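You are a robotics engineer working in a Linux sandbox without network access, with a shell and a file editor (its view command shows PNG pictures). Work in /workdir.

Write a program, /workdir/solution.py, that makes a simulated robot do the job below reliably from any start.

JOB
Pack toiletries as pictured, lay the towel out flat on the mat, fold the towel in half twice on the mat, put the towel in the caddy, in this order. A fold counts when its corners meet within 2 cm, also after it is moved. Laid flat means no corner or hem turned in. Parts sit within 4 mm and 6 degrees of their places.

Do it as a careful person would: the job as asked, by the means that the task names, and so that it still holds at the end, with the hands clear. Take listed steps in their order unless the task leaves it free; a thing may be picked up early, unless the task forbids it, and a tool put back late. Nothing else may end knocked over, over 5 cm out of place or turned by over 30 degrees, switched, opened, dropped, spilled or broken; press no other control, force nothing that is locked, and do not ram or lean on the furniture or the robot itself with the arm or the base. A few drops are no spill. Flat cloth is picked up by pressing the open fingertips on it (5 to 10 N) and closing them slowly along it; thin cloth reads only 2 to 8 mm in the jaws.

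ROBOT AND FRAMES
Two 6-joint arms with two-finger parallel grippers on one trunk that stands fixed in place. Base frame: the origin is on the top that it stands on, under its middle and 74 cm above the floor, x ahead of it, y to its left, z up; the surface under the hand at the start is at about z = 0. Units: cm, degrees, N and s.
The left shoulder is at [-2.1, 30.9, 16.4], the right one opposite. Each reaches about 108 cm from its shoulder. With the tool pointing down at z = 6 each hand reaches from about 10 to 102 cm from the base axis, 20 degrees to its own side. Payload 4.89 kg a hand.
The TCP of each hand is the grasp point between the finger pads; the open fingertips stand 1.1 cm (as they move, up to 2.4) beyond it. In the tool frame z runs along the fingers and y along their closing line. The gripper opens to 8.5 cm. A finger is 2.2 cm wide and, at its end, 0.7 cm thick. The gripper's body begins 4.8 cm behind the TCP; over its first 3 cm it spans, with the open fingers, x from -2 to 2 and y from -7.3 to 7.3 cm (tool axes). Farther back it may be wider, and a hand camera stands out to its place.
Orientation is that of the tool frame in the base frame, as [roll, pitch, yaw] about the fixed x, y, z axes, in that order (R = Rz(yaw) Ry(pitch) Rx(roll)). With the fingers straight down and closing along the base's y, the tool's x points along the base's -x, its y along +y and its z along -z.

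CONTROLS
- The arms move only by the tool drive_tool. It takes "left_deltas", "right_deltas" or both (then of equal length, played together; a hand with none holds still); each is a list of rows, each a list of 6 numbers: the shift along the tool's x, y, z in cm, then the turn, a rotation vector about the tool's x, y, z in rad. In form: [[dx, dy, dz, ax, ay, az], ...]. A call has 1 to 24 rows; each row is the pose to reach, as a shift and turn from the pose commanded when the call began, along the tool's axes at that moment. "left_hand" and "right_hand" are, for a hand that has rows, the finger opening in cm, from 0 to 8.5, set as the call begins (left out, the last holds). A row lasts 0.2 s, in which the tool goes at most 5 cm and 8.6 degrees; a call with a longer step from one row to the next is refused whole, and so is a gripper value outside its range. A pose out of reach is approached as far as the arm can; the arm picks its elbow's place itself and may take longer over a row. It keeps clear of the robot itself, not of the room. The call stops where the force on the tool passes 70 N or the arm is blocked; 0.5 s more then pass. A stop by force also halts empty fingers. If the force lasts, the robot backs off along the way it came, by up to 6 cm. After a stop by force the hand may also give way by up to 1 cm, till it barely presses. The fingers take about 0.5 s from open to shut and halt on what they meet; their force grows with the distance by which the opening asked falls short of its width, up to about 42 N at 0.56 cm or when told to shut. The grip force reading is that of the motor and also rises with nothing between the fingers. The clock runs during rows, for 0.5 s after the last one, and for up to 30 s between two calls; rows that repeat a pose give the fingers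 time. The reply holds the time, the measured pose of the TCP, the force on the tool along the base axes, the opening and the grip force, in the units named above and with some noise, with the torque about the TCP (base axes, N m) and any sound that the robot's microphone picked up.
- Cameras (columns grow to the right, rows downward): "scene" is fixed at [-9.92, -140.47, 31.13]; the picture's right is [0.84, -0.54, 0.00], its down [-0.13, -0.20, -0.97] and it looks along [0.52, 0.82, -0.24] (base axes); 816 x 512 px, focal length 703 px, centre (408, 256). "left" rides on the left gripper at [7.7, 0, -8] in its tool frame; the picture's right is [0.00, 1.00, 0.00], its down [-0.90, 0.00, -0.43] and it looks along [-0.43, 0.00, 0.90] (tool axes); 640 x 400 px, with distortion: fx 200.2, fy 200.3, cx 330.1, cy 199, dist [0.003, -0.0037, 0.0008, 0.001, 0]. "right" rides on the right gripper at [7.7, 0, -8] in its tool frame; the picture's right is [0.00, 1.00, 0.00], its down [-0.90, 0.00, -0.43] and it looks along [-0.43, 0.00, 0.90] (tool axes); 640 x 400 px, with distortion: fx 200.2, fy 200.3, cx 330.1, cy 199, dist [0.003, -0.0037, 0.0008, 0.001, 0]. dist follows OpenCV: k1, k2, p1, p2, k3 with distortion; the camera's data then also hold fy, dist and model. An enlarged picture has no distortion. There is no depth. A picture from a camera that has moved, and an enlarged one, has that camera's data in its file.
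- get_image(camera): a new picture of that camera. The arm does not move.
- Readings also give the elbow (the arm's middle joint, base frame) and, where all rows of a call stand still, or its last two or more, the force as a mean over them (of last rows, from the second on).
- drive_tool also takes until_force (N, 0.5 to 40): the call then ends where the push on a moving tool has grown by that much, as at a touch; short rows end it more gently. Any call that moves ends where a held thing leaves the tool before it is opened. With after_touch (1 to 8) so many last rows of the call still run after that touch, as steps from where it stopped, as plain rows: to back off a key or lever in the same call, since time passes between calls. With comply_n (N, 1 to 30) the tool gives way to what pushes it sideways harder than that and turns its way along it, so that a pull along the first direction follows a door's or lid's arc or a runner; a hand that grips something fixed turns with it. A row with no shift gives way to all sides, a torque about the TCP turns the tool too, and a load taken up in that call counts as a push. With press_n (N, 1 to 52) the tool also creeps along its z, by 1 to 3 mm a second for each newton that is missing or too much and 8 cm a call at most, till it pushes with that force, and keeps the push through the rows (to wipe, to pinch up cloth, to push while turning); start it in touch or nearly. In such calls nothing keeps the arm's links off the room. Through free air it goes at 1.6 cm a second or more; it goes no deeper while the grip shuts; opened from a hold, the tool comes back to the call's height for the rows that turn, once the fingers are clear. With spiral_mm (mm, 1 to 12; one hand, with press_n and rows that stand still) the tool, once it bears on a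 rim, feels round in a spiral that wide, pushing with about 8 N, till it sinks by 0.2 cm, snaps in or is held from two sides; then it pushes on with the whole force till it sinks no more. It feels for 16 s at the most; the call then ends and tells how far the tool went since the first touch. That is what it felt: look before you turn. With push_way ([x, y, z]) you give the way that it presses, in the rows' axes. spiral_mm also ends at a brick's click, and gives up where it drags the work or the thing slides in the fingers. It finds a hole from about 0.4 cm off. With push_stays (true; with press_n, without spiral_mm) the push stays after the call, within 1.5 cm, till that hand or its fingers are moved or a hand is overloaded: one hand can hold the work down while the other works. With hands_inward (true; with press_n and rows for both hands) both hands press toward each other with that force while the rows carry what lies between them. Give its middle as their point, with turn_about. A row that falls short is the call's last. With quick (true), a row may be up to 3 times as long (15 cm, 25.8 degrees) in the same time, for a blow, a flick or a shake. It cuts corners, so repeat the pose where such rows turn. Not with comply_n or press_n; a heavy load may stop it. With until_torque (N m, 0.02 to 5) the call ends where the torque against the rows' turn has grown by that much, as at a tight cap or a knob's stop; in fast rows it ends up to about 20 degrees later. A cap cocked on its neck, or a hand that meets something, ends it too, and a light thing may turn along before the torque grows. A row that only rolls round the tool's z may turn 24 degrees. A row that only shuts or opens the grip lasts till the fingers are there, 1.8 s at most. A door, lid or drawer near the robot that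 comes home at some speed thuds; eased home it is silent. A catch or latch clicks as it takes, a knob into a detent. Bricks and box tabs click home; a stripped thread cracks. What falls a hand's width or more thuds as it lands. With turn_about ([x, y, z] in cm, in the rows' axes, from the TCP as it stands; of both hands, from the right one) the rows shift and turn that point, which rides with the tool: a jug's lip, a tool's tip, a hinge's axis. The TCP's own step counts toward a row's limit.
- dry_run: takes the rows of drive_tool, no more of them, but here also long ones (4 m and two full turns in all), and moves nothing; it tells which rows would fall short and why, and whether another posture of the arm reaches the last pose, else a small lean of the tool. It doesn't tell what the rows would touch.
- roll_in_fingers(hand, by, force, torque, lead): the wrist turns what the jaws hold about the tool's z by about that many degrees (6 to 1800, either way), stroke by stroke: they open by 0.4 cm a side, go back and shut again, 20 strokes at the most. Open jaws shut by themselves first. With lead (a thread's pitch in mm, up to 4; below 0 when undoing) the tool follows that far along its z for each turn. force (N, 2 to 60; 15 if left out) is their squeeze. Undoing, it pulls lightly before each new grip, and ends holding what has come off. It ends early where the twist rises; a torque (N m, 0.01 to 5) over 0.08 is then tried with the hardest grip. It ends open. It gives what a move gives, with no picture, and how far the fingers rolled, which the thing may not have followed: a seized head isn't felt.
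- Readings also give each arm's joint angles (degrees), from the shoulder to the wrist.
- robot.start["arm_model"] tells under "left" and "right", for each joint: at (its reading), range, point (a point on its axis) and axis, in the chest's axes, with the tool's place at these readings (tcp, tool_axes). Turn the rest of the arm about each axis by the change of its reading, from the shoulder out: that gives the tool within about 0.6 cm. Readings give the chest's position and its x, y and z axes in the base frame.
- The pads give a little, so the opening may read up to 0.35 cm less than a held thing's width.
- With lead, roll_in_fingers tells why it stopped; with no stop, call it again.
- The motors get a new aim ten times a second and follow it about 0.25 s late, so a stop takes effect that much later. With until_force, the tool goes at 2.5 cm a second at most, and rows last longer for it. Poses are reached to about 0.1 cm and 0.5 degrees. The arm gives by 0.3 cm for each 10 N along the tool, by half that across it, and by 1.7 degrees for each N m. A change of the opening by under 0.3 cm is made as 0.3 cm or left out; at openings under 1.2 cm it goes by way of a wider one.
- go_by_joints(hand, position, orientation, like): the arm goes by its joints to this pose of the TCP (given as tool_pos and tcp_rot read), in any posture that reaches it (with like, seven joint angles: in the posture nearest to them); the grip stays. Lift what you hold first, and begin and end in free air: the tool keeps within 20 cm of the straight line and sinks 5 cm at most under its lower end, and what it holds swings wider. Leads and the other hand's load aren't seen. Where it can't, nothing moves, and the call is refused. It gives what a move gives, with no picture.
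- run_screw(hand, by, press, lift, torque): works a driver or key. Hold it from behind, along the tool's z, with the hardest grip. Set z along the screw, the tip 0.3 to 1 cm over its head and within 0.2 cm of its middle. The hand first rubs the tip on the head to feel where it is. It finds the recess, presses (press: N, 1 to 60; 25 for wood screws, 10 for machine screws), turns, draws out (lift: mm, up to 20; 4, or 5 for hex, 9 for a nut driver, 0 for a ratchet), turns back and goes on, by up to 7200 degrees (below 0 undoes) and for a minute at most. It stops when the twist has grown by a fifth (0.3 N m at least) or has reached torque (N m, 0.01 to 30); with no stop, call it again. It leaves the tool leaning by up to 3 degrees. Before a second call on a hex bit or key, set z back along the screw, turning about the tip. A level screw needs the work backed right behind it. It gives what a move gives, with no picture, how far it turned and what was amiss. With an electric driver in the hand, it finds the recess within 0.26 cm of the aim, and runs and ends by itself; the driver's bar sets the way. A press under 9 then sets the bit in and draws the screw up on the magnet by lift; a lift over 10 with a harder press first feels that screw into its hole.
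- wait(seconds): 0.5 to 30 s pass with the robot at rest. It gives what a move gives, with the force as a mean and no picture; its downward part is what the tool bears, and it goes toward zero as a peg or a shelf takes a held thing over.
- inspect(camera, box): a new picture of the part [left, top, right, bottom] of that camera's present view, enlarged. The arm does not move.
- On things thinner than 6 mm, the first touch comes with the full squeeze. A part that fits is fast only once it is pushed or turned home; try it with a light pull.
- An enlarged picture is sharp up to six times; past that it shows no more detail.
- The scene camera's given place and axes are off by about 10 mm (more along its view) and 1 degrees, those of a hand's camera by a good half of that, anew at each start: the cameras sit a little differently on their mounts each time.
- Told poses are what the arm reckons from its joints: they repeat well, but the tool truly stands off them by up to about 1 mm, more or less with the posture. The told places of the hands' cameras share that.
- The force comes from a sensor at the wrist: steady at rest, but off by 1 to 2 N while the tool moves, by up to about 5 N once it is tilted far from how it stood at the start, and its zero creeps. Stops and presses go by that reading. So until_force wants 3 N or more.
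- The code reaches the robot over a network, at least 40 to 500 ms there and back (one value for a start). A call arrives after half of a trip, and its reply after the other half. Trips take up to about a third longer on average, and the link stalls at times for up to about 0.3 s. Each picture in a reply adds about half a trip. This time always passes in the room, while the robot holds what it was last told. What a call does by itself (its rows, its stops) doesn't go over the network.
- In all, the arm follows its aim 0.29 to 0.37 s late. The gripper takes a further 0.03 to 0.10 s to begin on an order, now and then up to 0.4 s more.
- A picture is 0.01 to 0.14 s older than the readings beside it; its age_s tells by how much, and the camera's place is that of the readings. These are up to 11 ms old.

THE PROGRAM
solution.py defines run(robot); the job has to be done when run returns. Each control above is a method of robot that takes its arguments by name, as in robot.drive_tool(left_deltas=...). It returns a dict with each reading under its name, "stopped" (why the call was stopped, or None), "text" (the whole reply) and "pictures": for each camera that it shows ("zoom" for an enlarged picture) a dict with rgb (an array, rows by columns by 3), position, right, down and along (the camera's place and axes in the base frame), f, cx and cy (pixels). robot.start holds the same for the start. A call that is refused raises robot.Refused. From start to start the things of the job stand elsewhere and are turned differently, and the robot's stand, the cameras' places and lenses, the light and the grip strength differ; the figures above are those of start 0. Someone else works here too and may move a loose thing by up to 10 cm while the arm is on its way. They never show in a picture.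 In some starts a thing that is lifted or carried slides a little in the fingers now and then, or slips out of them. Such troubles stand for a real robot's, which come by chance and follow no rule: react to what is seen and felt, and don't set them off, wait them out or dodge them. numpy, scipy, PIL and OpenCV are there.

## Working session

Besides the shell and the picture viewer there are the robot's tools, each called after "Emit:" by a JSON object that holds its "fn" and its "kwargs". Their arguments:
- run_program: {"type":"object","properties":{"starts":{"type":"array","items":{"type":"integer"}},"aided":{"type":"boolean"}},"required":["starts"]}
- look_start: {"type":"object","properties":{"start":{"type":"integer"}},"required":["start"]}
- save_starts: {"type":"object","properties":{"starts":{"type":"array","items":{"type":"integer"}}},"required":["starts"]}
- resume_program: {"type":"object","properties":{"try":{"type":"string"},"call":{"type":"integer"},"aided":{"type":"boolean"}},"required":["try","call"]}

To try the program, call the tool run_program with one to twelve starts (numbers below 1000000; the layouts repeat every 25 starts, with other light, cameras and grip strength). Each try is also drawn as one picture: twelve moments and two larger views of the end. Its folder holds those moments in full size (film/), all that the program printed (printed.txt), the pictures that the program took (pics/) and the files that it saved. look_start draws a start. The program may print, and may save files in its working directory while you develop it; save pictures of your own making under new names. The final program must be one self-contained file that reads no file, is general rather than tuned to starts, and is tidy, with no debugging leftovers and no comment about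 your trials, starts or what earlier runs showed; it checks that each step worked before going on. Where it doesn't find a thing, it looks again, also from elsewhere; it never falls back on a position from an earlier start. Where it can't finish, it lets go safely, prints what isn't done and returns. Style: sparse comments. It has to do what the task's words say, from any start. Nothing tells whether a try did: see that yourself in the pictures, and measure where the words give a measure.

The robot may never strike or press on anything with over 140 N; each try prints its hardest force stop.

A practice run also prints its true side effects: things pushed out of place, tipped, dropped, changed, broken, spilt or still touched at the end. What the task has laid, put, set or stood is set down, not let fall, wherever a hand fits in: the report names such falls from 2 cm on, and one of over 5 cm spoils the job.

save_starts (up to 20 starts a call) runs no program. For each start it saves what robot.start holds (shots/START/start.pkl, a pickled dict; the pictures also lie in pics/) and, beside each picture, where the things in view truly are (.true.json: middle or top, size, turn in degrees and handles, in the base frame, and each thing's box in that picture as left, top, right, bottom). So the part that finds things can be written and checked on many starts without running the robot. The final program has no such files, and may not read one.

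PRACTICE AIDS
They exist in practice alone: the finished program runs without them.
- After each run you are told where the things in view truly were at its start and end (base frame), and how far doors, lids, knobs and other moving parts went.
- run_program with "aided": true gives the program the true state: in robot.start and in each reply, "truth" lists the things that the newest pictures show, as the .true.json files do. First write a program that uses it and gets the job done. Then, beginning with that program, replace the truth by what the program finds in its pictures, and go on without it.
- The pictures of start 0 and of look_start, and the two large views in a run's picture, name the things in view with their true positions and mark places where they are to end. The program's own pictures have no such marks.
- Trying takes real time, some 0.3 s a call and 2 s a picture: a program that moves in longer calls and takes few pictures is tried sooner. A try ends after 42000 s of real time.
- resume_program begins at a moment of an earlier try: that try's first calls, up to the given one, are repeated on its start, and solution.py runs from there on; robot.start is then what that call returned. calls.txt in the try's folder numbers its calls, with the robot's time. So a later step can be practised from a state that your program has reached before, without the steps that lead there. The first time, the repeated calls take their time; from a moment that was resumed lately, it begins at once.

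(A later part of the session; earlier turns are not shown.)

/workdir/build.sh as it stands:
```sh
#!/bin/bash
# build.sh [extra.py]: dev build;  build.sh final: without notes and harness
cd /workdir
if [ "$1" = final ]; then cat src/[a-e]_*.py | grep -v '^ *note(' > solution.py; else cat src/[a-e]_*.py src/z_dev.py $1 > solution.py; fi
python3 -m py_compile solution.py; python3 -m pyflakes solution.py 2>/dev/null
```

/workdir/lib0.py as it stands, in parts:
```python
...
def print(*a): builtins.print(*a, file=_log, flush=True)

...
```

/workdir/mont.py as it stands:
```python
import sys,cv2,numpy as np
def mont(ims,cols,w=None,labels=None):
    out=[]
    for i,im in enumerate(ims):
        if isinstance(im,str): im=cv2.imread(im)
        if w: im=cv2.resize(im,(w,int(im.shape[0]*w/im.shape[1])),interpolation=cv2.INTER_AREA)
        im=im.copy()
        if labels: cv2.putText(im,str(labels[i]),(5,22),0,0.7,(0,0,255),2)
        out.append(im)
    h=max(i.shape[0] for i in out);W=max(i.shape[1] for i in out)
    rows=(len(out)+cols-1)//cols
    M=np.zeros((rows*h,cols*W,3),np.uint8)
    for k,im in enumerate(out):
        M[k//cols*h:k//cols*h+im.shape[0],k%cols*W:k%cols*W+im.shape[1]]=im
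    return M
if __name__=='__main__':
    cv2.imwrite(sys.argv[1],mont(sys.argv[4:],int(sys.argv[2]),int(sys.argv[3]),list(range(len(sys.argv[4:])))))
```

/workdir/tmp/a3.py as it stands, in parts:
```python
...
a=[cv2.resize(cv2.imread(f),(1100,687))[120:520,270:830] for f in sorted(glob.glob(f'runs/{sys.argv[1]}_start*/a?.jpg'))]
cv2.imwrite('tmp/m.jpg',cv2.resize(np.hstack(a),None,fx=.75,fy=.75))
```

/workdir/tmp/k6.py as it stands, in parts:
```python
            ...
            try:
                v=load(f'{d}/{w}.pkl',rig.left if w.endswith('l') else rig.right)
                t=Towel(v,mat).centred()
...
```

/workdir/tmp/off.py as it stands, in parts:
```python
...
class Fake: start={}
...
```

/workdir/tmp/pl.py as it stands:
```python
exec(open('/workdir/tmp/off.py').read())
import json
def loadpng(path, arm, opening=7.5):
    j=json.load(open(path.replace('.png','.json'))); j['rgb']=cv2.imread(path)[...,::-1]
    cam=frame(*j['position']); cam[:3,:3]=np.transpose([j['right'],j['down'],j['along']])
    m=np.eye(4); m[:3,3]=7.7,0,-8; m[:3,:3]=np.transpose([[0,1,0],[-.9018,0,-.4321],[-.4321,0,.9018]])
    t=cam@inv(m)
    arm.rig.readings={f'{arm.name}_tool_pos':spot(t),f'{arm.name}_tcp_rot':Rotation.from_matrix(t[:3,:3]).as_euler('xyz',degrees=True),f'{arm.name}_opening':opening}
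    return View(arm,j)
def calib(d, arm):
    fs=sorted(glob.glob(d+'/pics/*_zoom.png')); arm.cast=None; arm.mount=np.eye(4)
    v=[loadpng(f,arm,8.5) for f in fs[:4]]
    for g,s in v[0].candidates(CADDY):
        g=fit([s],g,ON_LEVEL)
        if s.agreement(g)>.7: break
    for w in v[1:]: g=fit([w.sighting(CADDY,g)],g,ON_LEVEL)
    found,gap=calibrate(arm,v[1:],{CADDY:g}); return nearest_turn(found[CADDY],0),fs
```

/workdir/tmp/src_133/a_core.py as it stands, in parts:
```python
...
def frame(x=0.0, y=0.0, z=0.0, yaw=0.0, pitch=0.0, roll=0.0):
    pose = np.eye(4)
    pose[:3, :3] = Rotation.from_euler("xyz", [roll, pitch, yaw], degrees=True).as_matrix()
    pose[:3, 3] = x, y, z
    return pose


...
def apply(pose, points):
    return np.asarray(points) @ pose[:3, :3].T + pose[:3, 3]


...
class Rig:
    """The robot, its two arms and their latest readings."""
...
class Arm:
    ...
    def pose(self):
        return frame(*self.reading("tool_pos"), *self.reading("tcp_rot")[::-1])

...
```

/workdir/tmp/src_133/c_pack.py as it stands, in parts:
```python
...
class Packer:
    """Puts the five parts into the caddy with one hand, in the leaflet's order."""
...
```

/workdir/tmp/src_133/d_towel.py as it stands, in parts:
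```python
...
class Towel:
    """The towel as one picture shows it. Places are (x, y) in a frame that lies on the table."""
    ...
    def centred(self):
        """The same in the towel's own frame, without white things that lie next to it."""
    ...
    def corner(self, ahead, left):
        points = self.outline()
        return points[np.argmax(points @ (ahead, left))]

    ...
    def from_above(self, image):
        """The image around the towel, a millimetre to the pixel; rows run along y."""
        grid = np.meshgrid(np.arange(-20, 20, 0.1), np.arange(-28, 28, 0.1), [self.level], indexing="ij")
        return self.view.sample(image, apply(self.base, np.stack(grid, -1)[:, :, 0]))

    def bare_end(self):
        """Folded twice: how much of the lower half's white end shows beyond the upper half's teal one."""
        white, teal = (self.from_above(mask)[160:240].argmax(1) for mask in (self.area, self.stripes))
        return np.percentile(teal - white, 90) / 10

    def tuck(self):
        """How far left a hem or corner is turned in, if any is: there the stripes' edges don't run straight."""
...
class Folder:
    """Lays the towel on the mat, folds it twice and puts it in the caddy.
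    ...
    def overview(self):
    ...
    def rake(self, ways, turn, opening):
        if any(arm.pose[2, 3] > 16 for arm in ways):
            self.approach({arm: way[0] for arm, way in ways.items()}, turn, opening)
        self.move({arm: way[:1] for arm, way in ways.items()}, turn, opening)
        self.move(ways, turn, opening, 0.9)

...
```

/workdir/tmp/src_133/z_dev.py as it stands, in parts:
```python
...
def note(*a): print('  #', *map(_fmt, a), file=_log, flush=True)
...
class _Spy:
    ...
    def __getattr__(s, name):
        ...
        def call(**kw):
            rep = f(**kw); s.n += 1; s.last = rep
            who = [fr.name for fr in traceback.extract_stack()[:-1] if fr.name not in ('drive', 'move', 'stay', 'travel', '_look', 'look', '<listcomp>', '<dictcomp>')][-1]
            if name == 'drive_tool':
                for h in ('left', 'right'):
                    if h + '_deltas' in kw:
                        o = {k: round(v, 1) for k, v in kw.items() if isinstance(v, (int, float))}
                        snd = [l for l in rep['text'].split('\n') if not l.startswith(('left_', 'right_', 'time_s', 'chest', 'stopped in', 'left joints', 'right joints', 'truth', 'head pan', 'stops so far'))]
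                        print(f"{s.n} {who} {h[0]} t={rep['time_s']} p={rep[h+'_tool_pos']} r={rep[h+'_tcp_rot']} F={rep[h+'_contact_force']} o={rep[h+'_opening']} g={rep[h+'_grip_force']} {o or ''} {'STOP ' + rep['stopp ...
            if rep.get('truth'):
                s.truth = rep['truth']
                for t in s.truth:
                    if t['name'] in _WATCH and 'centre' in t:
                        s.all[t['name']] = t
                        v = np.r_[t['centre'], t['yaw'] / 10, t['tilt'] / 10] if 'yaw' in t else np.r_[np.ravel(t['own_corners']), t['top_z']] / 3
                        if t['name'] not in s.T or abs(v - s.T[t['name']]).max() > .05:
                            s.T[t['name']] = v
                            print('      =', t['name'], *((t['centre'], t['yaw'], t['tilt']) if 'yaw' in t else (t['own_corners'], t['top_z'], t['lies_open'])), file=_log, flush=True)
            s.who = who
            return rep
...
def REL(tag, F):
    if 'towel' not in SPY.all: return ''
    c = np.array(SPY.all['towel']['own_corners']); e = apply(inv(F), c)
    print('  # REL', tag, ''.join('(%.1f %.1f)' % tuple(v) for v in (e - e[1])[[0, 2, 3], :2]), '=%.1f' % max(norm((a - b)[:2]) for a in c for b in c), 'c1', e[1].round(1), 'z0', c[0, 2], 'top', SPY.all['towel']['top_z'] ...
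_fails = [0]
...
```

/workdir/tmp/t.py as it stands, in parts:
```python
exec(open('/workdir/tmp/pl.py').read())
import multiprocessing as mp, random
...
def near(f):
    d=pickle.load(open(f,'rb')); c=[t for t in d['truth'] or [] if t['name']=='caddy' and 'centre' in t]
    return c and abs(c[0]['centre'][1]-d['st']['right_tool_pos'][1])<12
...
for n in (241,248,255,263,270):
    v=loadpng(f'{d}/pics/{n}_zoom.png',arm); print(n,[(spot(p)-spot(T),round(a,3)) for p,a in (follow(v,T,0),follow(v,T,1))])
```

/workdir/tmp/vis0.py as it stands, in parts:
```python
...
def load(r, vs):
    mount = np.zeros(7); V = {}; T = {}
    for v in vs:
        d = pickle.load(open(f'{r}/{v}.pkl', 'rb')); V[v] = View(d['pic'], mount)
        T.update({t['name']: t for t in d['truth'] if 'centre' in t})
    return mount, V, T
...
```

```bash
cd /workdir && cat src/a_core.py src/e_run.py
```

```text
"""Packs the toiletries, lays the towel on the mat, folds it twice and puts it in the caddy.

Lengths are in cm and angles in degrees. A pose is a 4 x 4 matrix in the base frame.
"""
from dataclasses import dataclass

import cv2
import numpy as np
from numpy.linalg import inv, norm
from scipy.ndimage import gaussian_filter1d, map_coordinates
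from scipy.spatial import ConvexHull
from scipy.spatial.transform import Rotation


class Unfinished(Exception):
    """A step of the job can't be brought to its end."""


class Setback(Exception):
    """One attempt at a step went wrong; the step may be tried again."""


def expect(condition):
    if not condition:
        raise Setback


# ---------------------------------------------------------------- geometry

DOWN = np.diag([-1.0, 1.0, -1.0, 1.0])
CAMERA_OFFSET = 7.7


def frame(x=0.0, y=0.0, z=0.0, yaw=0.0, pitch=0.0, roll=0.0):
    pose = np.eye(4)
    pose[:3, :3] = Rotation.from_euler("xyz", [roll, pitch, yaw], degrees=True).as_matrix()
    pose[:3, 3] = x, y, z
    return pose


def tool(x, y, z, yaw=0.0):
    """Fingers down; at yaw 0 they close along y and the camera is on the robot's side."""
    return frame(x, y, z, yaw) @ DOWN


def spot(pose):
    return pose[:3, 3].copy()


def bearing(vector):
    return np.degrees(np.arctan2(vector[1], vector[0]))


def heading(pose):
    return wrap(bearing(pose[:, 1]) - 90)


def wrap(angle, period=360):
    return (angle + period / 2) % period - period / 2


def unit(vector):
    return np.asarray(vector) / (norm(vector, axis=-1, keepdims=True) + 1e-12)


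def shifted(pose, x=0.0, y=0.0, z=0.0):
    return frame(x, y, z) @ pose


def at_height(pose, z):
    return shifted(pose, z=z - pose[2, 3])


def turned(pose, turn):
    """The pose turned in its place by a rotation vector in base axes."""
    pose = pose.copy()
    pose[:3, :3] = Rotation.from_rotvec(turn, degrees=True).as_matrix() @ pose[:3, :3]
    return pose


def offset(values):
    return turned(frame(*values[:3]), values[3:6])


def turn_between(a, b):
    return Rotation.from_matrix(b[:3, :3] @ a[:3, :3].T).as_rotvec(degrees=True)


def nearest_turn(pose, yaw):
    """Of a pose and its half turn, the one that heads nearer to this yaw."""
    return pose if abs(wrap(heading(pose) - yaw)) <= 90 else pose @ frame(yaw=180)


def tilt(pose):
    return np.degrees(np.arccos(np.clip(pose[2, 2], -1, 1)))


def apart(a, b):
    return norm(spot(a) - spot(b))


def apply(pose, points):
    return np.asarray(points) @ pose[:3, :3].T + pose[:3, 3]


def line(a, b, step=4.0):
    shift, turn = spot(b) - spot(a), turn_between(a, b)
    rows = int(max(norm(shift) / step, norm(turn) / 7.5)) + 1
    return [turned(shifted(a, *shift * k), turn * k) for k in np.arange(1, rows + 1) / rows]


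def block(length, width, bottom, top, corner=0.0, edge=0.0):
    """Points that span a box with rounded upright corners and rounded level edges."""
    points = []
    for lean in np.radians([0, 30, 60, 90] if edge else [0]):
        radius, inset = corner - edge * (1 - np.cos(lean)), edge * (1 - np.sin(lean))
        for angle in np.radians(np.arange(0, 91, 15) if corner else [0]):
            x = length / 2 - corner + radius * np.cos(angle)
            y = width / 2 - corner + radius * np.sin(angle)
            points += [(i * x, j * y, z) for i in (-1, 1) for j in (-1, 1)
                       for z in (bottom + inset, top - inset)]
    return np.array(points)


def tip_reach(opening):
    """How far the fingertips stand beyond the TCP."""
    return 2.4 - 0.018 * opening ** 2


def hand_shape(opening):
    """Convex pieces of the gripper in the tool frame."""
    tip, inner = tip_reach(opening), opening / 2
    pad = [(x, y, z) for x in (-1.1, 1.1)
           for y, z in ((inner, tip), (inner + 0.7, tip), (inner, tip - 3.8), (inner + 2, tip - 3.8))]
    link = [(x, y, z) for x in (-1.9, 1.9)
            for y, z in ((inner + 0.3, tip - 3.8), (inner + 3, tip - 4.5), (inner + 3, -7.5), (0, -7))]
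    palm = block(7.5, 7.5, -15, -6.5, 3.7)
    return [np.array(piece) * (1, side, 1) for piece in (pad, link) for side in (-1, 1)] + [
        np.vstack([palm, block(4, 6, -5, -4.8)])]


# ---------------------------------------------------------------- motion

class Rig:
    """The robot, its two arms and their latest readings."""

    def __init__(self, robot):
        self.robot = robot
        self.readings = dict(robot.start)
        self.left, self.right = Arm(self, "left", 1), Arm(self, "right", -1)
        self.clicks = 0

    def drive(self, paths, opening=None, **options):
        """Plays each arm's list of poses, all together; tells whether they ran to their end."""
        rows = max(map(len, paths.values()))
        paths = {arm: [arm.pose] + path + path[-1:] * (rows - len(path)) for arm, path in paths.items()}
        for first in range(0, rows, 24):
            call = dict(options)
            for arm, path in paths.items():
                steps = inv(path[first]) @ np.array(path[first + 1:first + 25])
                turns = Rotation.from_matrix(steps[:, :3, :3]).as_rotvec()
                call[f"{arm.name}_deltas"] = np.hstack([steps[:, :3, 3], turns]).round(5).tolist()
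                if opening is not None and first == 0:
                    call[f"{arm.name}_hand"] = float(opening)
            self.readings = self.robot.drive_tool(**call)
            self.clicks += "snap" in str(self.readings.get("heard"))
            if self.readings["stopped"] or "out of reach" in self.readings["text"]:
                return False
        return True


class Arm:
    NEAREST = 26.0
    HAND_LENGTH = 26.0

    def __init__(self, rig, name, side):
        self.rig, self.name, self.side = rig, name, side
        self.foot = np.array([6.0, 42.0 * side])
        self.mount, self.cast = np.eye(4), None

    def reading(self, key):
        return self.rig.readings[f"{self.name}_{key}"]

    @property
    def pose(self):
        return frame(*self.reading("tool_pos"), *self.reading("tcp_rot")[::-1])

    @property
    def opening(self):
        return self.reading("opening")

    def path(self, *poses, step=4.0):
        ends = [self.pose, *poses]
        return [pose for a, b in zip(ends, poses) for pose in line(a, b, step)]

    def move(self, *poses, step=4.0, **options):
        return self.rig.drive({self: self.path(*poses, poses[-1], step=step)}, **options)

    def stay(self, rows=1, **options):
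        return self.rig.drive({self: [self.pose] * rows}, **options)

    def rise(self, by, **options):
        """Backs off upward. After a press the aim lies deeper than the hand, so this comes first."""
        return self.move(shifted(self.pose, z=by), **options)

    def route(self, goal, height):
        """A path up to a free height, around the arm's own foot and down to the goal."""
        start = self.pose
        ends = [at_height(pose, max(height, pose[2, 3])) for pose in (start, goal)]
        keep = min(29, *(norm(pose[:2, 3] - self.foot) for pose in ends))
        middle = []
        for pose in line(*ends, 3.8):
            outward = pose[:2, 3] - self.foot
            middle.append(shifted(pose, *unit(outward) * max(0, keep - norm(outward))))
        return self.path(ends[0], *middle, goal, step=4.6) + [goal]

    def travel(self, goal, height=14.5, **options):
        for level in (height, height + 6):
            if self.rig.drive({self: self.route(goal, level)}, **options):
                return
            if "force" in str(self.rig.readings["stopped"]):
                break
        raise Unfinished(f"the {self.name} arm was stopped on its way")

    def is_holding(self):
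        return self.opening > 0.25 and self.reading("grip_force") > 8

    def put_down(self):
        self.move(at_height(self.pose, 0), step=0.4, until_force=4)
        self.stay(opening=min(8.5, self.opening + 1.6))

    def within_reach(self, pose, wrist=0.0):
        """Close to its own foot the arm gets down only with the wrist leaning outward."""
        outward = apply(pose, (0, 0, -wrist))[:2] - self.foot
        lean = np.clip(3 * (self.NEAREST - norm(outward)), 0, 30)
        return turned(pose, lean * unit([-outward[1], outward[0], 0]))

    def look(self, at=None):
        """A picture of the hand's camera: its whole view, or the part around a point."""
        box = [0, 0, 640, 400]
        if at is not None:
            x, y, z = apply(inv(self.pose @ frame(CAMERA_OFFSET, 0, -8, pitch=-25.6)), at)
            left = int(np.clip(110 + 200 * y / z, 0, 200))
            top = int(np.clip(62 - 200 * x / z, 0, 125))
            box = [left, top, left + 440, top + 275]
        return View(self, self.rig.robot.inspect(camera=self.name, box=box)["pictures"]["zoom"])


# ---------------------------------------------------------------- the job

def withdraw(arm):
    """Sets down what the hand may still hold and takes the hand clear."""
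    if arm.is_holding():
        arm.put_down()
    arm.rise(max(1, 28 - arm.pose[2, 3]), step=2)


def run(robot):
    rig = Rig(robot)
    packer = Packer(rig.right)
    to_do = "packing the toiletries; laying out, folding and stowing the towel"
    try:
        rig.drive({arm: arm.path(tool(*arm.pose[:2, 3], 38)) for arm in (rig.left, rig.right)})
        rig.left.travel(tool(36, 55, 40))
        packer.run()
        note("STAGE packed")
        to_do = "laying out, folding and stowing the towel"
        Folder(rig, packer).run()
        to_do = "packing the toiletries"
        packer.check()
    except (Unfinished, robot.Refused) as reason:
        note("UNFINISHED", reason)
        print(f"Not done: {to_do} ({reason}).")
    for arm in (rig.right, rig.left):
        withdraw(arm)
```

```bash
cd /workdir && cat src/b_vision.py
```

```text
# ---------------------------------------------------------------- things and how they are seen

@dataclass(frozen=True)
class Colour:
    """A sector of the plane of log(R/G) and log(B/G), and the channel mix that shows its edges."""
    hue: float
    spread: float
    least: float
    mix: tuple


BLUE = Colour(146, 17, 0.28, (-1, 0, 1))
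GREEN = Colour(-146, 22, 0.17, (-0.6, 1, -0.4))
PINK = Colour(24, 22, 0.1, (0.55, -1, 0.45))
PURPLE = Colour(76, 30, 0.25, (0.5, -1, 0.5))
YELLOW = Colour(-82, 14, 0.5, (0.3, 0.7, -1))
TEAL = Colour(174, 11, 0.45, (-1, 1, 0))
WOOD = Colour(-58, 16, 0.19, (1, 0, -1))
GREY = Colour(115, 40, 0.0, (-1, 0, 1))
OVEREXPOSED = np.log(252)


@dataclass(eq=False)
class Thing:
    """A rigid thing as convex pieces; its origin is under its middle, x along its length."""
    name: str
    colour: Colour
    shape: list

    @property
    def size(self):
        return np.vstack(self.shape).max(0) * (2, 2, 1)


@dataclass(eq=False)
class Part(Thing):
    """The fingertips take it grip_height above its foot; its seat is given in the caddy's frame."""
    grip_width: float
    grip_height: float
    seat: tuple
    clicks: bool = False


CADDY = Thing("caddy", BLUE, [np.vstack([block(35, 19, 3.1, 3.1, 1.2), block(34.7, 18.7, 0.3, 0.3, 1.2)])])
MAT = Thing("mat", GREY, [block(40, 55, 0.2, 0.2, 1.5)])
DISH = Part("soap dish", GREEN, [block(8.6, 5.8, 0.75, 1.05), block(7.8, 5, 0.3, 1.65, 0.5)],
            5.2, 1.25, (12.72, 3.85, 0.4))
SOAP = Part("soap", PINK, [block(6.95, 4.15, 0.1, 2.4, 0.74, 0.74)], 4.2, 1.4, (12.72, 3.85, 0.8))
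LID = Part("dish lid", GREEN, [block(8.62, 5.82, 0.1, 1.95)], 5.9, 0.85, (12.72, 3.85, 1.55), clicks=True)
BOTTLE = Part("shampoo", PURPLE, [block(4.34, 2.73, 0, 8.1, 0.57, 0.57), block(1.6, 1.6, 8, 9.1, 0.8)],
              2.8, 6.2, (12.7, -5.74, 0.4))
CAP = Part("shampoo cap", YELLOW, [block(2.54, 2.54, 0, 1.58, 1.27)], 2.6, 0.4, (12.7, -5.74, 8.8), clicks=True)
PARTS = (DISH, SOAP, LID, BOTTLE, CAP)
LEAFLET_X = 55.0

# How far a fit may stray from its guess: shifts and turns along the thing's own axes.
ON_LEVEL = (5, 5, 0, 0, 0, 30)
UPRIGHT = (5, 5, 1, 0, 0, 30)
ANYHOW = (2, 2, 2, 15, 15, 30)
SLID_DOWN = (0.02, 0.05, 1, 0, 0, 0)


def opened(mask, size):
    """The mask without its parts that are thinner than this."""
    return cv2.morphologyEx(mask, cv2.MORPH_OPEN, np.ones((size, size)))


def colour_cast(log):
    """The tint that a camera gives to the white things in its picture."""
    tint = log - log[..., 1:2]
    pale = (norm(tint, axis=2) < 0.25) & (log.max(2) < OVEREXPOSED)
    return np.median(tint[pale & (log[..., 1] > np.percentile(log[pale, 1], 97) - 0.3)], axis=0)


class View:
    """One picture of a hand's camera."""

    def __init__(self, arm, picture):
        self.arm, self.rgb = arm, picture["rgb"].astype(np.float32)
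        self.focal, self.centre = picture["f"], np.array([picture["cx"], picture["cy"]]) - 0.5
        self.told = frame(*picture["position"])
        self.told[:3, :3] = np.transpose([picture["right"], picture["down"], picture["along"]])
        self.log = np.log(cv2.GaussianBlur(self.rgb, (0, 0), 0.8) + 6)
        if arm.cast is None:
            arm.cast = colour_cast(self.log)
        self.log -= np.where(self.log > OVEREXPOSED, np.minimum(arm.cast, 0), arm.cast)
        red, blue = self.log[..., 0] - self.log[..., 1], self.log[..., 2] - self.log[..., 1]
        self.hue, self.saturation = np.degrees(np.arctan2(blue, red)), np.hypot(red, blue)
        self.neutral = (self.saturation < 0.3) & (red - blue < 0.19)
        self.hand = self.silhouette(hand_shape(arm.opening), arm.pose)
        self.masks = {}

    @property
    def camera(self):
        return self.told @ self.arm.mount

    def project(self, points):
        points = apply(inv(self.camera), points)
        return self.centre + self.focal * points[..., :2] / np.maximum(points[..., 2:], 0.5)

    def ground(self, pixels, z):
        """Where the rays through these pixels meet the level z."""
        camera = self.camera
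        rays = (np.asarray(pixels) - self.centre) / self.focal @ camera[:3, :2].T + camera[:3, 2]
        return spot(camera) + rays * (z - camera[2, 3]) / np.minimum(rays[..., 2:], -0.05)

    def sample(self, image, points):
        pixels = self.project(points)
        return map_coordinates(image, [pixels[..., 1], pixels[..., 0]], order=1, mode="nearest")

    def silhouette(self, shape, pose):
        mask = np.zeros(self.hue.shape, np.uint8)
        for piece in shape:
            pixels = self.project(apply(pose, piece)).round().astype(np.int32)
            cv2.fillPoly(mask, [cv2.convexHull(pixels)], 1)
        return mask

    def mask(self, colour):
        if colour not in self.masks:
            mask = (abs(wrap(self.hue - colour.hue)) < colour.spread) & (self.saturation > colour.least)
            if colour is GREY:
                table = np.median(np.append(self.log[self.mask(WOOD) > 0, 0], 5))
                mask = self.neutral & (self.log[..., 0] < table - 0.35)
            mask &= (self.log.max(2) > 3.7) & (self.hand == 0)
            self.masks[colour] = opened(mask.astype(np.uint8), 3)
        return self.masks[colour]

    def covering(self, thing):
        """Where other things may be in front of this one."""
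        if thing is MAT:
            return opened(1 - (self.mask(GREY) | self.mask(WOOD)), 9)
        return np.max([self.mask(colour) for colour in {GREEN, PURPLE, YELLOW, TEAL} - {thing.colour}], 0)

    def blobs(self, colour):
        """Contour and area of each patch of a colour; the bottle's is closed over its label."""
        mask = self.mask(colour)
        if colour is PURPLE:
            _, labels = cv2.connectedComponents(mask)
            before_leaflet = self.ground(np.argwhere(mask)[:, ::-1], 0)[:, 0] < LEAFLET_X
            mask = mask & np.isin(labels, labels[mask > 0][before_leaflet])
            mask = cv2.morphologyEx(mask, cv2.MORPH_CLOSE, np.ones((35, 35)))
        contours, _ = cv2.findContours(mask, cv2.RETR_EXTERNAL, cv2.CHAIN_APPROX_NONE)
        return [(contour[:, 0], cv2.drawContours(np.zeros_like(self.hand), [contour], 0, 1, -1))
                for contour in contours if len(contour) > 20]

    def sighting(self, thing, pose):
        """What the picture shows of a thing that stands about at this pose."""
        expected = self.silhouette(thing.shape, pose)
        return Sighting(self, thing, [(contour, area) for contour, area in self.blobs(thing.colour)
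                                      if (area & expected).sum() > 0.25 * area.sum()])

    def candidates(self, thing):
        """A rough pose and a sighting for each patch on the table that has the thing's colour and size."""
        found = []
        for blob in self.blobs(thing.colour):
            points = self.ground(blob[0], min(thing.size[2], 3))[:, :2].astype(np.float32)
            (x, y), sides, yaw = cv2.minAreaRect(points)
            if 5 < x < LEAFLET_X and 0.4 * thing.size.min() < min(sides) and \
                    0.5 * thing.size[0] < max(sides) < 1.3 * norm(thing.size) + thing.size[2]:
                found.append((frame(x, y, 0, yaw + 90 * np.argmax(sides)), Sighting(self, thing, [blob])))
        return found


class Sighting:
    """The area and the free outline of one thing in one picture."""

    def __init__(self, view, thing, blobs):
        self.view, self.thing = view, thing
        self.area = sum((area for _, area in blobs), np.zeros_like(view.hand))
        self.hidden = view.hand | view.covering(thing)
        doubtful = cv2.dilate(self.hidden, np.ones((13, 13)), borderValue=1) | (1 - view.mask(thing.colour))
        channel = cv2.GaussianBlur(view.rgb @ np.float32(thing.colour.mix), (0, 0), 1)
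        outline = [sharpened(contour, channel)[doubtful[contour[:, 1], contour[:, 0]] == 0]
                   for contour, _ in blobs]
        outline = np.vstack([np.zeros((0, 2)), *outline])
        self.outline = outline[::1 + len(outline) // 200]

    def gaps(self, pose):
        """Distances in pixels from the outline seen to that of the thing at this pose."""
        hulls = [ConvexHull(self.view.project(apply(pose, piece))).equations for piece in self.thing.shape]
        return np.min([(self.outline @ hull[:, :2].T + hull[:, 2]).max(1) for hull in hulls], 0)

    def misfit(self, pose):
        return np.mean([*np.minimum(abs(self.gaps(pose)), 5), 5])

    def agreement(self, pose):
        expected, shown = self.view.silhouette(self.thing.shape, pose), self.hidden == 0
        return (expected & self.area)[shown].sum() / ((expected | self.area)[shown].sum() + 10)


def sharpened(contour, channel):
    """Moves each point of a contour across it to where the channel falls most steeply."""
    points = gaussian_filter1d(contour.astype(float), 1, axis=0, mode="wrap")
    outward = unit(gaussian_filter1d(points, 2.5, axis=0, order=1, mode="wrap")[:, ::-1] * (-1, 1))
    steps = np.arange(-4, 4.1, 0.25)
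    probes = points[:, None] + steps[:, None] * outward[:, None]
    profiles = map_coordinates(channel, [probes[..., 1], probes[..., 0]], order=1, mode="nearest")
    fall = -gaussian_filter1d(profiles, 2, axis=1, order=1, mode="nearest")
    weights = np.maximum(fall - 0.6 * fall.max(1, keepdims=True), 0) + 1e-9
    return points + outward * (weights @ steps / weights.sum(1))[:, None]


def solve(gaps, freedom):
    """The values, each within about its freedom, that close the gaps; stray gaps count little."""
    spread = np.diag(freedom)[np.flatnonzero(freedom)]
    shares = np.zeros(len(spread))
    for scale in (16, 8, 8, 4, 4, 2, 2, 1, 0.6, 0.6):
        now = gaps(shares @ spread)
        slopes = np.array([(gaps(shares @ spread + 1e-3 * step) - now) / 1e-3 for step in spread])
        weighted = slopes / (4 + 4 * (now / scale) ** 2)
        change = np.linalg.solve(weighted @ slopes.T + np.eye(len(spread)), weighted @ now + shares)
        shares -= change / max(1, abs(change).max())
    return shares @ spread


def fit(sightings, guess, freedom):
    def gaps(values):
        return np.concatenate([sighting.gaps(guess @ offset(values)) for sighting in sightings])

    return guess @ offset(solve(gaps, freedom))


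def calibrate(arm, views, poses):
    """Finds how the camera sits on the hand from several views of the same things.

    Returns the things' poses and the gap, in pixels, that is left in the worst view.
    """
    sightings = [view.sighting(thing, pose) for view in views for thing, pose in poses.items()]
    sightings = [s for s in sightings if len(s.outline) > 20]
    found = {}

    def gaps(values):
        arm.mount = offset(values)
        for k, thing in enumerate(poses, 1):
            found[thing] = poses[thing] @ offset(values[6 * k:])
        return np.concatenate([[0], *(s.gaps(found[s.thing]) for s in sightings)])

    gaps(solve(gaps, (0.7,) * 6 + ON_LEVEL * len(poses)))
    left = [[abs(s.gaps(found[s.thing])) for s in sightings if s.view is view] for view in views]
    return found, max(np.median(np.concatenate(each or [[np.inf]])) for each in left)
```

```bash
cd /workdir && ls runs | sed 's/_start.*//' | sort -n | uniq -c | tail -32 | tr '\n' ';'; echo; for r in $(seq 108 128); do if ls runs/${r}_*/log.txt >/dev/null 2>&1; then n=$(grep -l "STAGE twice" runs/${r}_*/log.txt 2>/dev/null | wc -l); a=$(grep -l "= towel" runs/${r}_*/log.txt | wc -l); echo -n "$r:$n/$a "; fi; done; echo; cat tmp/off.py; df -h /workdir | tail -1; nproc
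```

```text
     12 102;      8 103;      4 104;      8 105;     12 106;     12 107;     12 108;      1 109;      1 110;      1 111;      1 112;     12 113;      1 114;      1 115;      1 116;      1 117;      1 118;      4 119;      1 120;     12 121;      1 122;     12 123;      3 124;      8 125;      8 126;      8 127;      8 128;     10 129;      1 130;      8 131;     12 132;     12 133;
109:0/1 110:0/1 111:0/1 112:0/1 113:11/12 114:0/1 115:0/1 116:0/1 117:0/1 118:1/1 119:4/4 120:1/1 121:11/12 122:0/1 124:0/3 125:0/8 126:0/8 127:0/8 128:0/8 
import pickle,glob,time,sys,os
sys.path.insert(0,'/workdir')
for f in sorted(glob.glob('/workdir/src/[a-e]_*.py')): exec(compile(open(f).read(),f,'exec'))
from mont import mont
np.set_printoptions(precision=2,suppress=True,linewidth=200)
NAMES={CADDY:'caddy',DISH:'soap dish',SOAP:'pink soap',LID:'soap dish lid',BOTTLE:'travel shampoo',CAP:'shampoo cap'}
class Fake: start={}
def load(path,arm):
    d=pickle.load(open(path,'rb')); arm.rig.readings=d['st']
    if 'mount' in d: arm.mount=d['mount']
    key=os.path.dirname(path)
    if getattr(arm,'key',None)!=key:
        arm.key=key; f0=sorted(glob.glob(key+'/w*'+path[-6:]))[0]
        arm.cast=colour_cast(np.log(cv2.GaussianBlur(pickle.load(open(f0,'rb'))['pic']['rgb'].astype(np.float32),(0,0),.8)+6))
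    v=View(arm,d['pic']); v.T={t['name']:t for t in (d['truth'] or []) if 'centre' in t}; v.d=d; return v
def tpose(T,th):
    t=T[NAMES[th]]; return frame(*t['centre'][:2],t['foot_top_z'][0],t['yaw']+(90 if th is CADDY else 0))
def err(a,b): return np.r_[spot(a)-spot(b),wrap(heading(a)-heading(b),180)]
def draw(v,*masks):
    im=v.rgb[...,::-1].astype(np.uint8).copy()
    for m,c in zip(masks,[(0,0,255),(255,255,255),(0,255,255),(255,0,255)]*5):
        cv2.drawContours(im,cv2.findContours(m.astype(np.uint8),cv2.RETR_LIST,cv2.CHAIN_APPROX_NONE)[0],-1,c,1)
    return im
def note(*a): pass
/dev/vda        252G   17G   65G  21% /
2
```

```bash
cd /workdir && for r in 113 119 121; do python3 s2.py $r | sed -E 's/^([0-9]+:).*p[0-9.]+ (@[0-9]+ twice)/\1 \2/' | cut -c1-230; done; for r in $(seq 85 108); do n=$(grep -l "STAGE twice" runs/${r}_*/log.txt 2>/dev/null | wc -l); m=$(grep -c "STAGE twice" runs/${r}_*/log.txt 2>/dev/null | grep -v ':[01]$' | wc -l); echo -n "$r:$m/$n "; done
```

```text
300: @77 twice (-0.3 0.5)(-0.3 -0.6)(0.5 -1.2) =1.9 t3.9
302: @76 twice (-0.1 0.1)(-0.4 -0.8)(0.3 -0.9) =1.1 t3.6
310: @78 twice (0.0 0.4)(-0.3 -0.7)(0.3 -0.9) =1.3 t3.3
311: @81 twice (0.3 -0.2)(-0.2 -0.5)(0.3 -1.3) =1.3 t3.4
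317: @80 twice (-0.2 0.1)(0.3 -0.6)(0.0 -0.8) =0.9 t3.2
318: @75 twice (-0.4 0.5)(0.3 -0.4)(0.8 -1.0) =1.9 t4.0
321: @78 twice (-0.3 0.8)(-0.3 -0.6)(0.1 -0.6) =1.5 t3.5
322: @77 twice (0.6 0.8)(0.0 -0.6)(1.3 -0.9) =1.8 t3.9
405: @74 twice (0.3 0.1)(-0.6 -0.6)(0.6 -0.7) =1.2 t3.2
406: @78 twice (0.1 0.0)(0.1 -0.9)(0.4 -1.2) =1.3 t3.5
410: @78 twice (0.8 0.0)(-0.3 -0.7)(0.7 -0.9) =1.3 t3.7
411: f f p0.45 p0.64 @56 once (4.8 -2.1)(-0.2 -0.4) @64 once (4.5 -1.8)(-0.2 -0.5) @72 once (4.7 -1.5)(-0.1 -0.5) @82 once (5.1 -2.6)(-0.2 -0.4) @90 once (4.7 -2.7)(-0.1 -0.6) @100 once (-3.1 -3.2)(-0.1 -0.5) @110 once (-3.3 -1.9)
300: @106 twice (2.3 11.9)(-0.4 -0.5)(0.1 -0.8) =12.9 t6.3 @132 END (-1.3 0.4)(-0.2 -0.7)(0.2 -0.6) =1.8 t4.0 c1(-13.6 6.7)
302: @99 twice (-0.1 0.4)(0.0 -0.5)(0.6 -1.2) =1.7 t4.0 @134 END (-0.2 -0.2)(-0.0 -0.4)(0.7 -1.3) =1.5 t3.9 c1(-14.9 6.5)
319: @101 twice (0.2 0.4)(-0.6 -0.3)(0.9 -0.7) =1.6 t3.5 @135 END (1.2 -1.4)(-0.0 -0.6)(1.4 -1.6) =2.1 t4.1 c1(-13.3 8.6)
322: @102 twice (-0.2 -0.2)(-0.1 -0.8)(0.6 -1.2) =1.3 t3.4 @130 END (0.1 -0.6)(-0.0 -0.6)(0.9 -1.2) =1.5 t4.0 c1(-14.0 6.2)
301: @189 twice (0.1 0.2)(-0.1 -0.3)(0.5 -0.7) =1.0 t3.3
303: [soap dish h2.5] SB@25:_drop [soap h3.1] SB@42:_drop SB@53:grip SB@64:grip SB@79:pack SB@94:grip SB@105:grip SB@120:grip SB@131:grip SB@142:grip SB@153:grip SB@164:grip SB@175:grip SB@186:grip SB@197:grip SB@208:grip SB@222:p
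304: @232 twice (-0.7 0.5)(0.0 -0.3)(-0.3 -0.8) =1.4 t3.3
307: @186 twice (0.5 0.1)(-0.4 -0.5)(0.3 -0.9) =1.1 t3.2
308: @235 twice (-0.1 -0.2)(0.1 -0.7)(0.4 -0.9) =1.0 t3.2
312: @211 twice (0.5 0.0)(-0.1 -0.7)(0.8 -1.5) =1.7 t3.3
313: @180 twice (-0.1 -0.1)(0.2 -0.8)(0.4 -0.9) =1.0 t3.1
315: @214 twice (-0.4 0.9)(0.1 -0.7)(0.1 -0.9) =1.9 t3.2
316: @206 twice (0.3 0.2)(-0.1 -0.3)(0.8 -1.1) =1.4 t3.3
319: @190 twice (1.1 0.4)(-0.3 -0.4)(0.9 -0.7) =1.6 t3.4
323: @246 twice (-1.0 0.3)(0.1 -1.0)(-0.3 -1.3) =1.7 t3.6
324: @197 twice (-0.9 0.4)(-0.5 -0.3)(-0.3 -0.7) =1.3 t3.7
85:0/0 86:0/0 87:0/0 88:0/0 89:0/0 90:0/0 91:0/0 92:0/0 93:0/0 94:0/0 95:0/0 96:0/0 97:0/0 98:0/0 99:0/0 100:0/2 101:0/12 102:0/5 103:0/7 104:0/0 105:0/8 106:0/12 107:0/12 108:0/0 
```

```bash
cd /workdir && cat > tmp/sk.py <<'EOF'
exec(open('/workdir/tmp/pl.py').read())
import re
rig=Rig(Fake()); ims=[]
def show(t,tag):
    im=np.stack([t.from_above(t.view.rgb[...,k]) for k in (2,1,0)],-1)[100:300,140:420].astype(np.uint8).copy()
    cv2.putText(im,tag,(2,14),0,.45,(0,0,255),1); ims.append(im)
for d in sorted(glob.glob('runs/113_*')+glob.glob('runs/121_*')):
    L=open(d+'/log.txt').read().split('\n'); w=None; mat=None
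    for l in L:
        if re.match(r'w\d+',l): w=l
        if l.startswith('  # mat ['): mat=frame(*map(float,l[l.index('[')+1:l.index(']')].split()))
        if 'STAGE twice' in l:
            arm=rig.left if w.endswith('l') else rig.right
            v=load(f'{d}/{w}.pkl',arm); t=Towel(v,mat).centred()
            c=apply(inv(t.base),v.T['towel']['own_corners'])
            print(d[5:],t.ends,t.edges,'%.1f'%t.bare_end(),(c[0]-c[1]),c[1,:2])
            show(t,d[-3:]+' %.1f %.1f'%tuple((c[0]-c[1])[:2]))
d='runs/133_start616'; calib(d,rig.right)
for n in (229,237):
    v=loadpng(f'{d}/pics/{n}_zoom.png',rig.right,8.5); t=Towel(v,frame(33,v.told[1,3]-4)).centred(); print(t.ends,t.edges,t.bare_end(),t.tuck()); show(t,'616')
while len(ims)%6: ims.append(ims[0]*0)
cv2.imwrite('tmp/m.jpg',np.vstack([np.hstack(ims[i:i+6]) for i in range(0,len(ims),6)]))
EOF
python3 tmp/sk.py
```

```text
113_start300 [12.93 12.77] [22.69 21.09] 0.8 [-0.29  0.5   1.9 ] [ -6.86 -10.12]
113_start302 [13.45 14.02] [21.16 20.38] 0.9 [-0.1  0.1  1.8] [-6.56 -9.98]
113_start310 [13.79 12.96] [21.49 20.87] 1.0 [0.01 0.4  1.8 ] [-6.76 -9.74]
113_start311 [14.01 13.68] [21.04 20.98] 0.1 [ 0.31 -0.19  2.2 ] [-7.11 -9.14]
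113_start317 [13.24 13.36] [22.18 20.43] 0.3 [-0.2   0.11  1.8 ] [ -6.6  -10.33]
113_start318 [13.26 13.93] [21.62 20.95] 0.8 [-0.4  0.5  1.7] [ -6.47 -10.61]
113_start321 [13.39 13.32] [21.54 21.29] 1.4 [-0.24  0.82  1.8 ] [-6.53 -9.88]
113_start322 [13.69 14.04] [21.   20.33] 1.1 [0.65 0.76 2.  ] [-7.14 -9.73]
113_start405 [13.88 13.64] [21.04 21.27] 1.0 [0.3  0.09 1.9 ] [-6.24 -9.75]
113_start406 [13.85 13.61] [21.5  20.12] 1.0 [ 0.1  -0.01  1.8 ] [-7.15 -9.5 ]
113_start410 [13.75 13.53] [20.83 20.96] 1.1 [ 0.8  -0.02  1.8 ] [-6.48 -9.83]
121_start301 [13.83 13.39] [21.24 20.05] 1.2 [0.12 0.19 1.8 ] [-7.07 -9.85]
121_start304 [13.74 13.6 ] [21.6 20.7] 0.6 [-0.69  0.51  1.8 ] [-6.55 -9.78]
121_start307 [13.73 13.1 ] [21.6  21.13] 1.0 [0.51 0.06 2.  ] [-6.86 -9.36]
121_start308 [13.08 13.86] [21.92 20.77] 0.5 [-0.21 -0.19  1.8 ] [ -6.55 -10.25]
121_start312 [13.78 13.56] [21.4 20.3] 0.9 [ 0.5  -0.05  1.9 ] [-7.46 -8.84]
121_start313 [13.43 13.65] [22.11 20.41] 0.8 [-0.09 -0.11  1.9 ] [ -6.76 -10.48]
121_start315 [13.54 13.13] [21.62 20.67] 0.8 [-0.35  0.92  1.8 ] [-6.66 -9.81]
121_start316 [13.78 12.71] [21.62 21.18] 1.3 [0.31 0.18 1.8 ] [-7.03 -9.21]
121_start319 [13.74 13.49] [21.05 21.  ] 1.3 [1.13 0.31 2.  ] [-6.47 -9.75]
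121_start323 [13.07 13.62] [22.73 20.26] 0.6 [-1.    0.29  1.8 ] [ -6.46 -10.09]
121_start324 [13.88 13.27] [21.39 20.76] 0.6 [-0.88  0.44  1.8 ] [-6.47 -9.88]
[14.18 14.12] [20.53 22.22] 6.110000000000001 None
[14.04 15.97] [20.49 21.63] 0.21000000000000085 None
```

View /workdir/tmp/m.jpg

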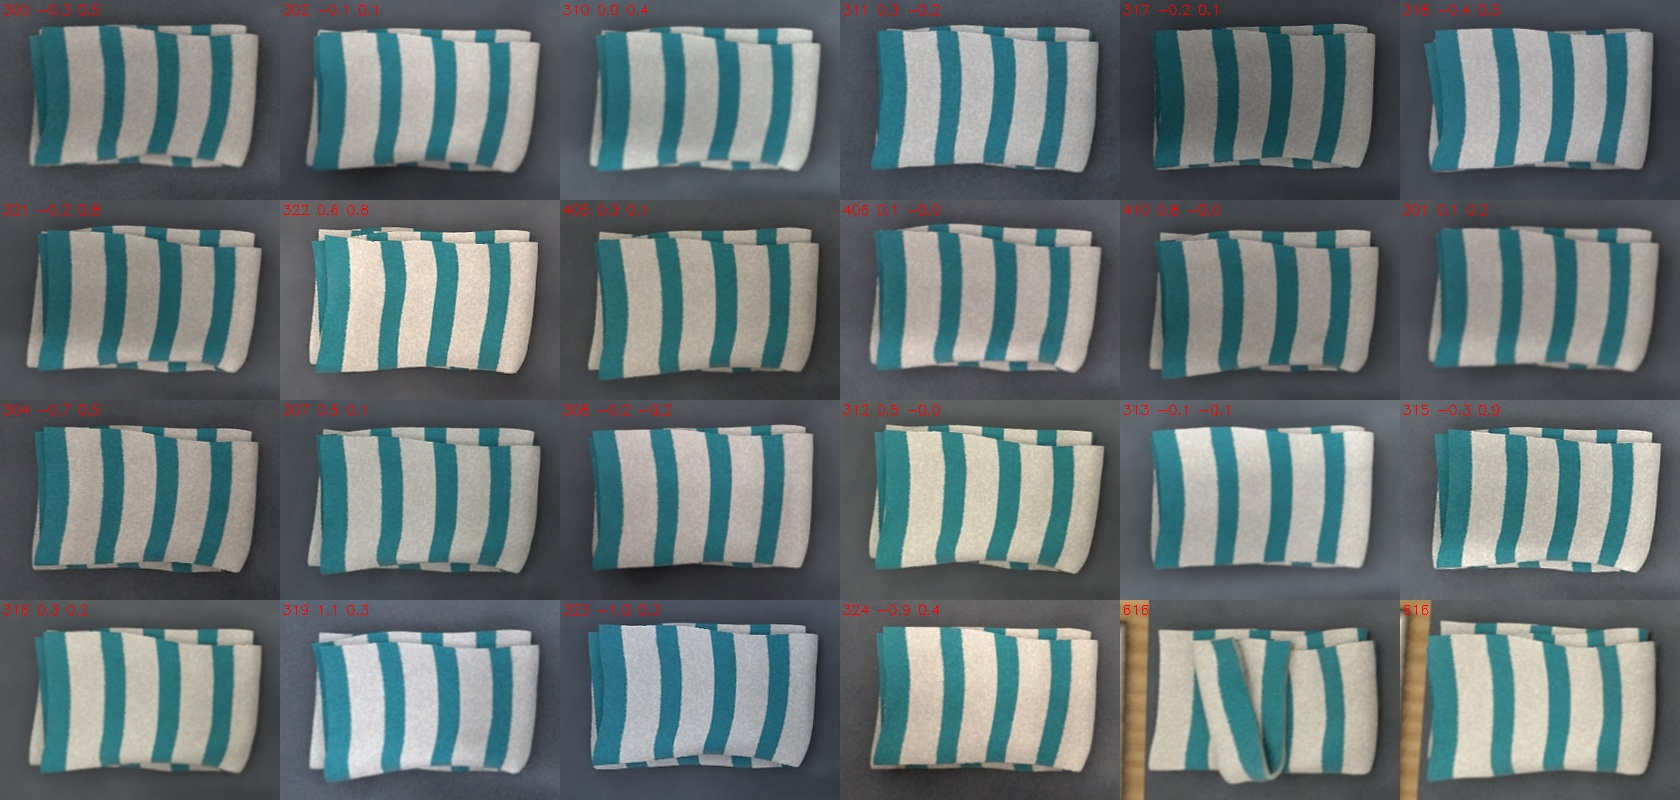

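```bash
cd /workdir && cat > tmp/q1.py <<'EOF'
def dev_run(robot):
    rig = Rig(robot)
    p = Packer(rig.right); f = Folder(rig, p)
    y = rig.right.pose[1, 3] if abs(rig.right.pose[1, 3]) < abs(rig.left.pose[1, 3]) else rig.left.pose[1, 3]
    f.near, f.far = (rig.right, rig.left) if abs(rig.right.pose[1, 3]) < abs(rig.left.pose[1, 3]) else (rig.left, rig.right)
    f.mat = frame(f.near.pose[0, 3] - 3, y - 4)
    t = f.overview(); note('STAGE twice', f.near.name, t.ends, t.corners, REL('before', t.base))
    for k in range(2):
        x, y = t.corner(-1, -1)
        f.rake({f.near: [(x + 19.5, y + 4.5, 6), (x + 19.5, y + 4.5, 0.9), (x + 14.3, y + 4.5, 0.9), (x + 15.5, y + 4.5, 1), (x + 16, y + 4.5, 6)]}, 0, 4)
        t = f.overview(); note('STAGE twice', t.ends, t.corners, t.base, REL('after', t.base))
EOF
./build.sh tmp/q1.py
```

```text
(no output)
```

Emit:
{"fn": "resume_program", "kwargs": {"try": "133_start616", "call": 200, "aided": true}}

```text
start 616: the program ran to its end; ended at 431 s after 15 calls; force stops 0; side effects: none; picture: runs/134_start616/film.png
truly, at the start (base frame, cm): caddy middle [36.0, -41.6, 1.6], turned -90.0 degrees; soap dish middle [31.5, -18.5, 1.3], turned -90.0 degrees; pink soap middle [40.0, -18.5, 1.6], turned -85.0 degrees; travel shampoo middle [46.0, -26.6, 5.1], turned 0.0 degrees; soap dish lid middle [48.3, -18.5, 1.5], turned -90.0 degrees; shampoo cap middle [35.0, -26.6, 1.3], turned 90.0 degrees; towel middle [38.4, 29.2, 0.4], its own corners [[26.7, 53.2, 0.3], [22.6, 9.3, 0.4], [50.0, 5.8, 0.4], [53.2, 49.7, 0.9]], 100% lying open; mat top [38.5, 17.0, 0.2], turned -90.0 degrees; caddy top [31.3, -41.6, 0.4], turned -90.0 degrees; caddy leaflet middle [64.6, -32.0, 13.3], turned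 -90.0 degrees; white toiletry tray middle [40.0, -21.0, 0.6], turned -90.0 degrees
truly, at the end (base frame, cm): caddy middle [36.0, -41.6, 1.6], turned -90.0 degrees; soap dish middle [48.8, -37.9, 1.3], turned -90.0 degrees; pink soap middle [48.8, -37.9, 2.0], turned -91.0 degrees; travel shampoo middle [48.7, -47.5, 5.1], turned -90.0 degrees; soap dish lid middle [48.8, -37.9, 2.6], turned -90.0 degrees; shampoo cap middle [48.7, -47.5, 9.5], turned 89.0 degrees; towel middle [36.1, 2.4, 1.3], its own corners [[30.6, -8.4, 2.2], [29.5, -7.4, 0.5], [28.9, -7.9, 1.4], [31.6, -9.2, 1.4]], 26% lying open; mat top [38.5, 17.0, 0.2], turned -90.0 degrees; caddy top [31.3, -41.6, 0.4], turned -90.0 degrees; caddy leaflet middle [64.6, -32.0, 13.3], turned -90.0 degrees; white toiletry tray middle [40.0, -21.0, 0.6], turned -90.0 degrees; mosquito trap middle [47.0, 54.5, 6.8], turned -90.0 degrees
```

```bash
cd /workdir && cut -c1-220 runs/134_start616/log.txt; python3 mont.py tmp/m.jpg 3 600 runs/134_start616/pics/*zoom.png
```

```text
1 park r t=399.2 p=[40.01, -45.09, 27.92] r=[179.7, 0.1, -179.9] F=[0.9, 0.2, 0.5] o=4.76 g=0.1   
      = caddy [36.0, -41.6, 1.6] -90.0 0
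      = soap dish [48.8, -37.9, 1.3] -90.0 0
      = pink soap [48.8, -37.9, 2.0] -91.0 0
      = travel shampoo [48.7, -47.5, 5.1] -90.0 0
      = soap dish lid [48.8, -37.9, 2.6] -90.0 0
      = shampoo cap [48.7, -47.5, 9.5] 89.0 0
      = towel [[31.0, -8.5, 2.2], [29.9, -7.5, 0.5], [29.4, -8.1, 1.4], [32.1, -9.3, 1.4]] 3.4 0.27
      = caddy leaflet [64.6, -32.0, 13.3] -90.0 0
      = white toiletry tray [40.0, -21.0, 0.6] -90.0 0
      = mosquito trap [47.0, 54.5, 6.8] -90.0 0
2 overview l t=400.7 p=[41.53, 21.18, 28.0] r=[-179.8, -0.2, -180.0] F=[0.7, -0.4, 0.3] o=8.52 g=0.0 {'left_hand': 8.5}  
w003_overview_l
  # REL before (1.0 -1.1)(-0.6 -0.5)(2.0 -2.0) =3.0 c1 [-7.6 -9.   0.5] z0 2.2 top 3.4
  # STAGE twice left [13.74 14.5 ] [[ -6.87  10.49] [ -6.58 -10.43] [  7.87 -11.65] [  6.87  10.23]] 
4 approach l t=404.9 p=[50.03, -2.48, 8.01] r=[179.6, 0.0, -174.6] F=[0.2, -0.3, 0.2] o=4.0 g=0.1 {'left_hand': 4.0}  
5 rake l t=406.0 p=[50.0, -2.46, 8.09] r=[-179.9, 0.0, -174.6] F=[0.4, -0.5, 0.0] o=4.0 g=0.0 {'left_hand': 4.0}  
6 rake l t=411.1 p=[46.5, -2.85, 8.08] r=[-179.9, -0.1, -174.5] F=[0.5, 0.3, -0.5] o=4.0 g=0.0 {'left_hand': 4.0}  
7 park r t=412.6 p=[40.01, -45.06, 28.04] r=[179.7, 0.1, 179.6] F=[0.9, -0.2, 0.4] o=4.76 g=0.0   
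8 overview l t=415.9 p=[41.3, 21.1, 28.02] r=[179.9, 0.0, -179.9] F=[0.1, -0.2, 0.4] o=8.52 g=0.1 {'left_hand': 8.5}  
w009_overview_l
  # REL after (1.0 -1.1)(-0.6 -0.5)(1.9 -2.0) =3.0 c1 [-7.4 -9.   0.5] z0 2.2 top 3.4
  # STAGE twice [13.79 15.67] [[ -6.9   10.48] [ -7.75  -9.19] [  7.75 -11.54] [  6.9   10.24]] [36.54  2.11  0.    4.88] 
10 approach l t=419.9 p=[48.74, -1.57, 8.18] r=[180.0, 0.1, -175.2] F=[-0.3, 0.0, 0.0] o=4.04 g=0.0 {'left_hand': 4.0}  
11 rake l t=420.9 p=[48.63, -1.56, 8.09] r=[180.0, 0.1, -175.2] F=[0.2, -0.5, 0.4] o=4.0 g=0.1 {'left_hand': 4.0}  
12 rake l t=426.1 p=[45.16, -1.88, 8.09] r=[180.0, 0.1, -175.2] F=[0.4, -0.4, -0.3] o=4.04 g=0.2 {'left_hand': 4.0}  
      = towel [[30.6, -8.4, 2.2], [29.5, -7.4, 0.5], [28.9, -7.9, 1.4], [31.6, -9.2, 1.4]] 3.4 0.26
13 park r t=427.6 p=[40.03, -44.94, 28.03] r=[-179.9, 0.0, -179.9] F=[0.8, 0.7, 0.2] o=4.76 g=0.0   
14 overview l t=430.9 p=[41.34, 21.19, 28.02] r=[-179.9, 0.0, -179.7] F=[0.2, -0.5, 0.0] o=8.52 g=0.1 {'left_hand': 8.5}  
w015_overview_l
  # REL after (1.0 -1.1)(-0.6 -0.5)(2.0 -1.9) =3.0 c1 [-7.4 -9.2  0.5] z0 2.2 top 3.4
  # STAGE twice [13.66 15.67] [[ -6.83  10.47] [ -7.77  -9.28] [  7.77 -11.39] [  6.83  10.2 ]] [36.33  2.22  0.    3.59] 
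```

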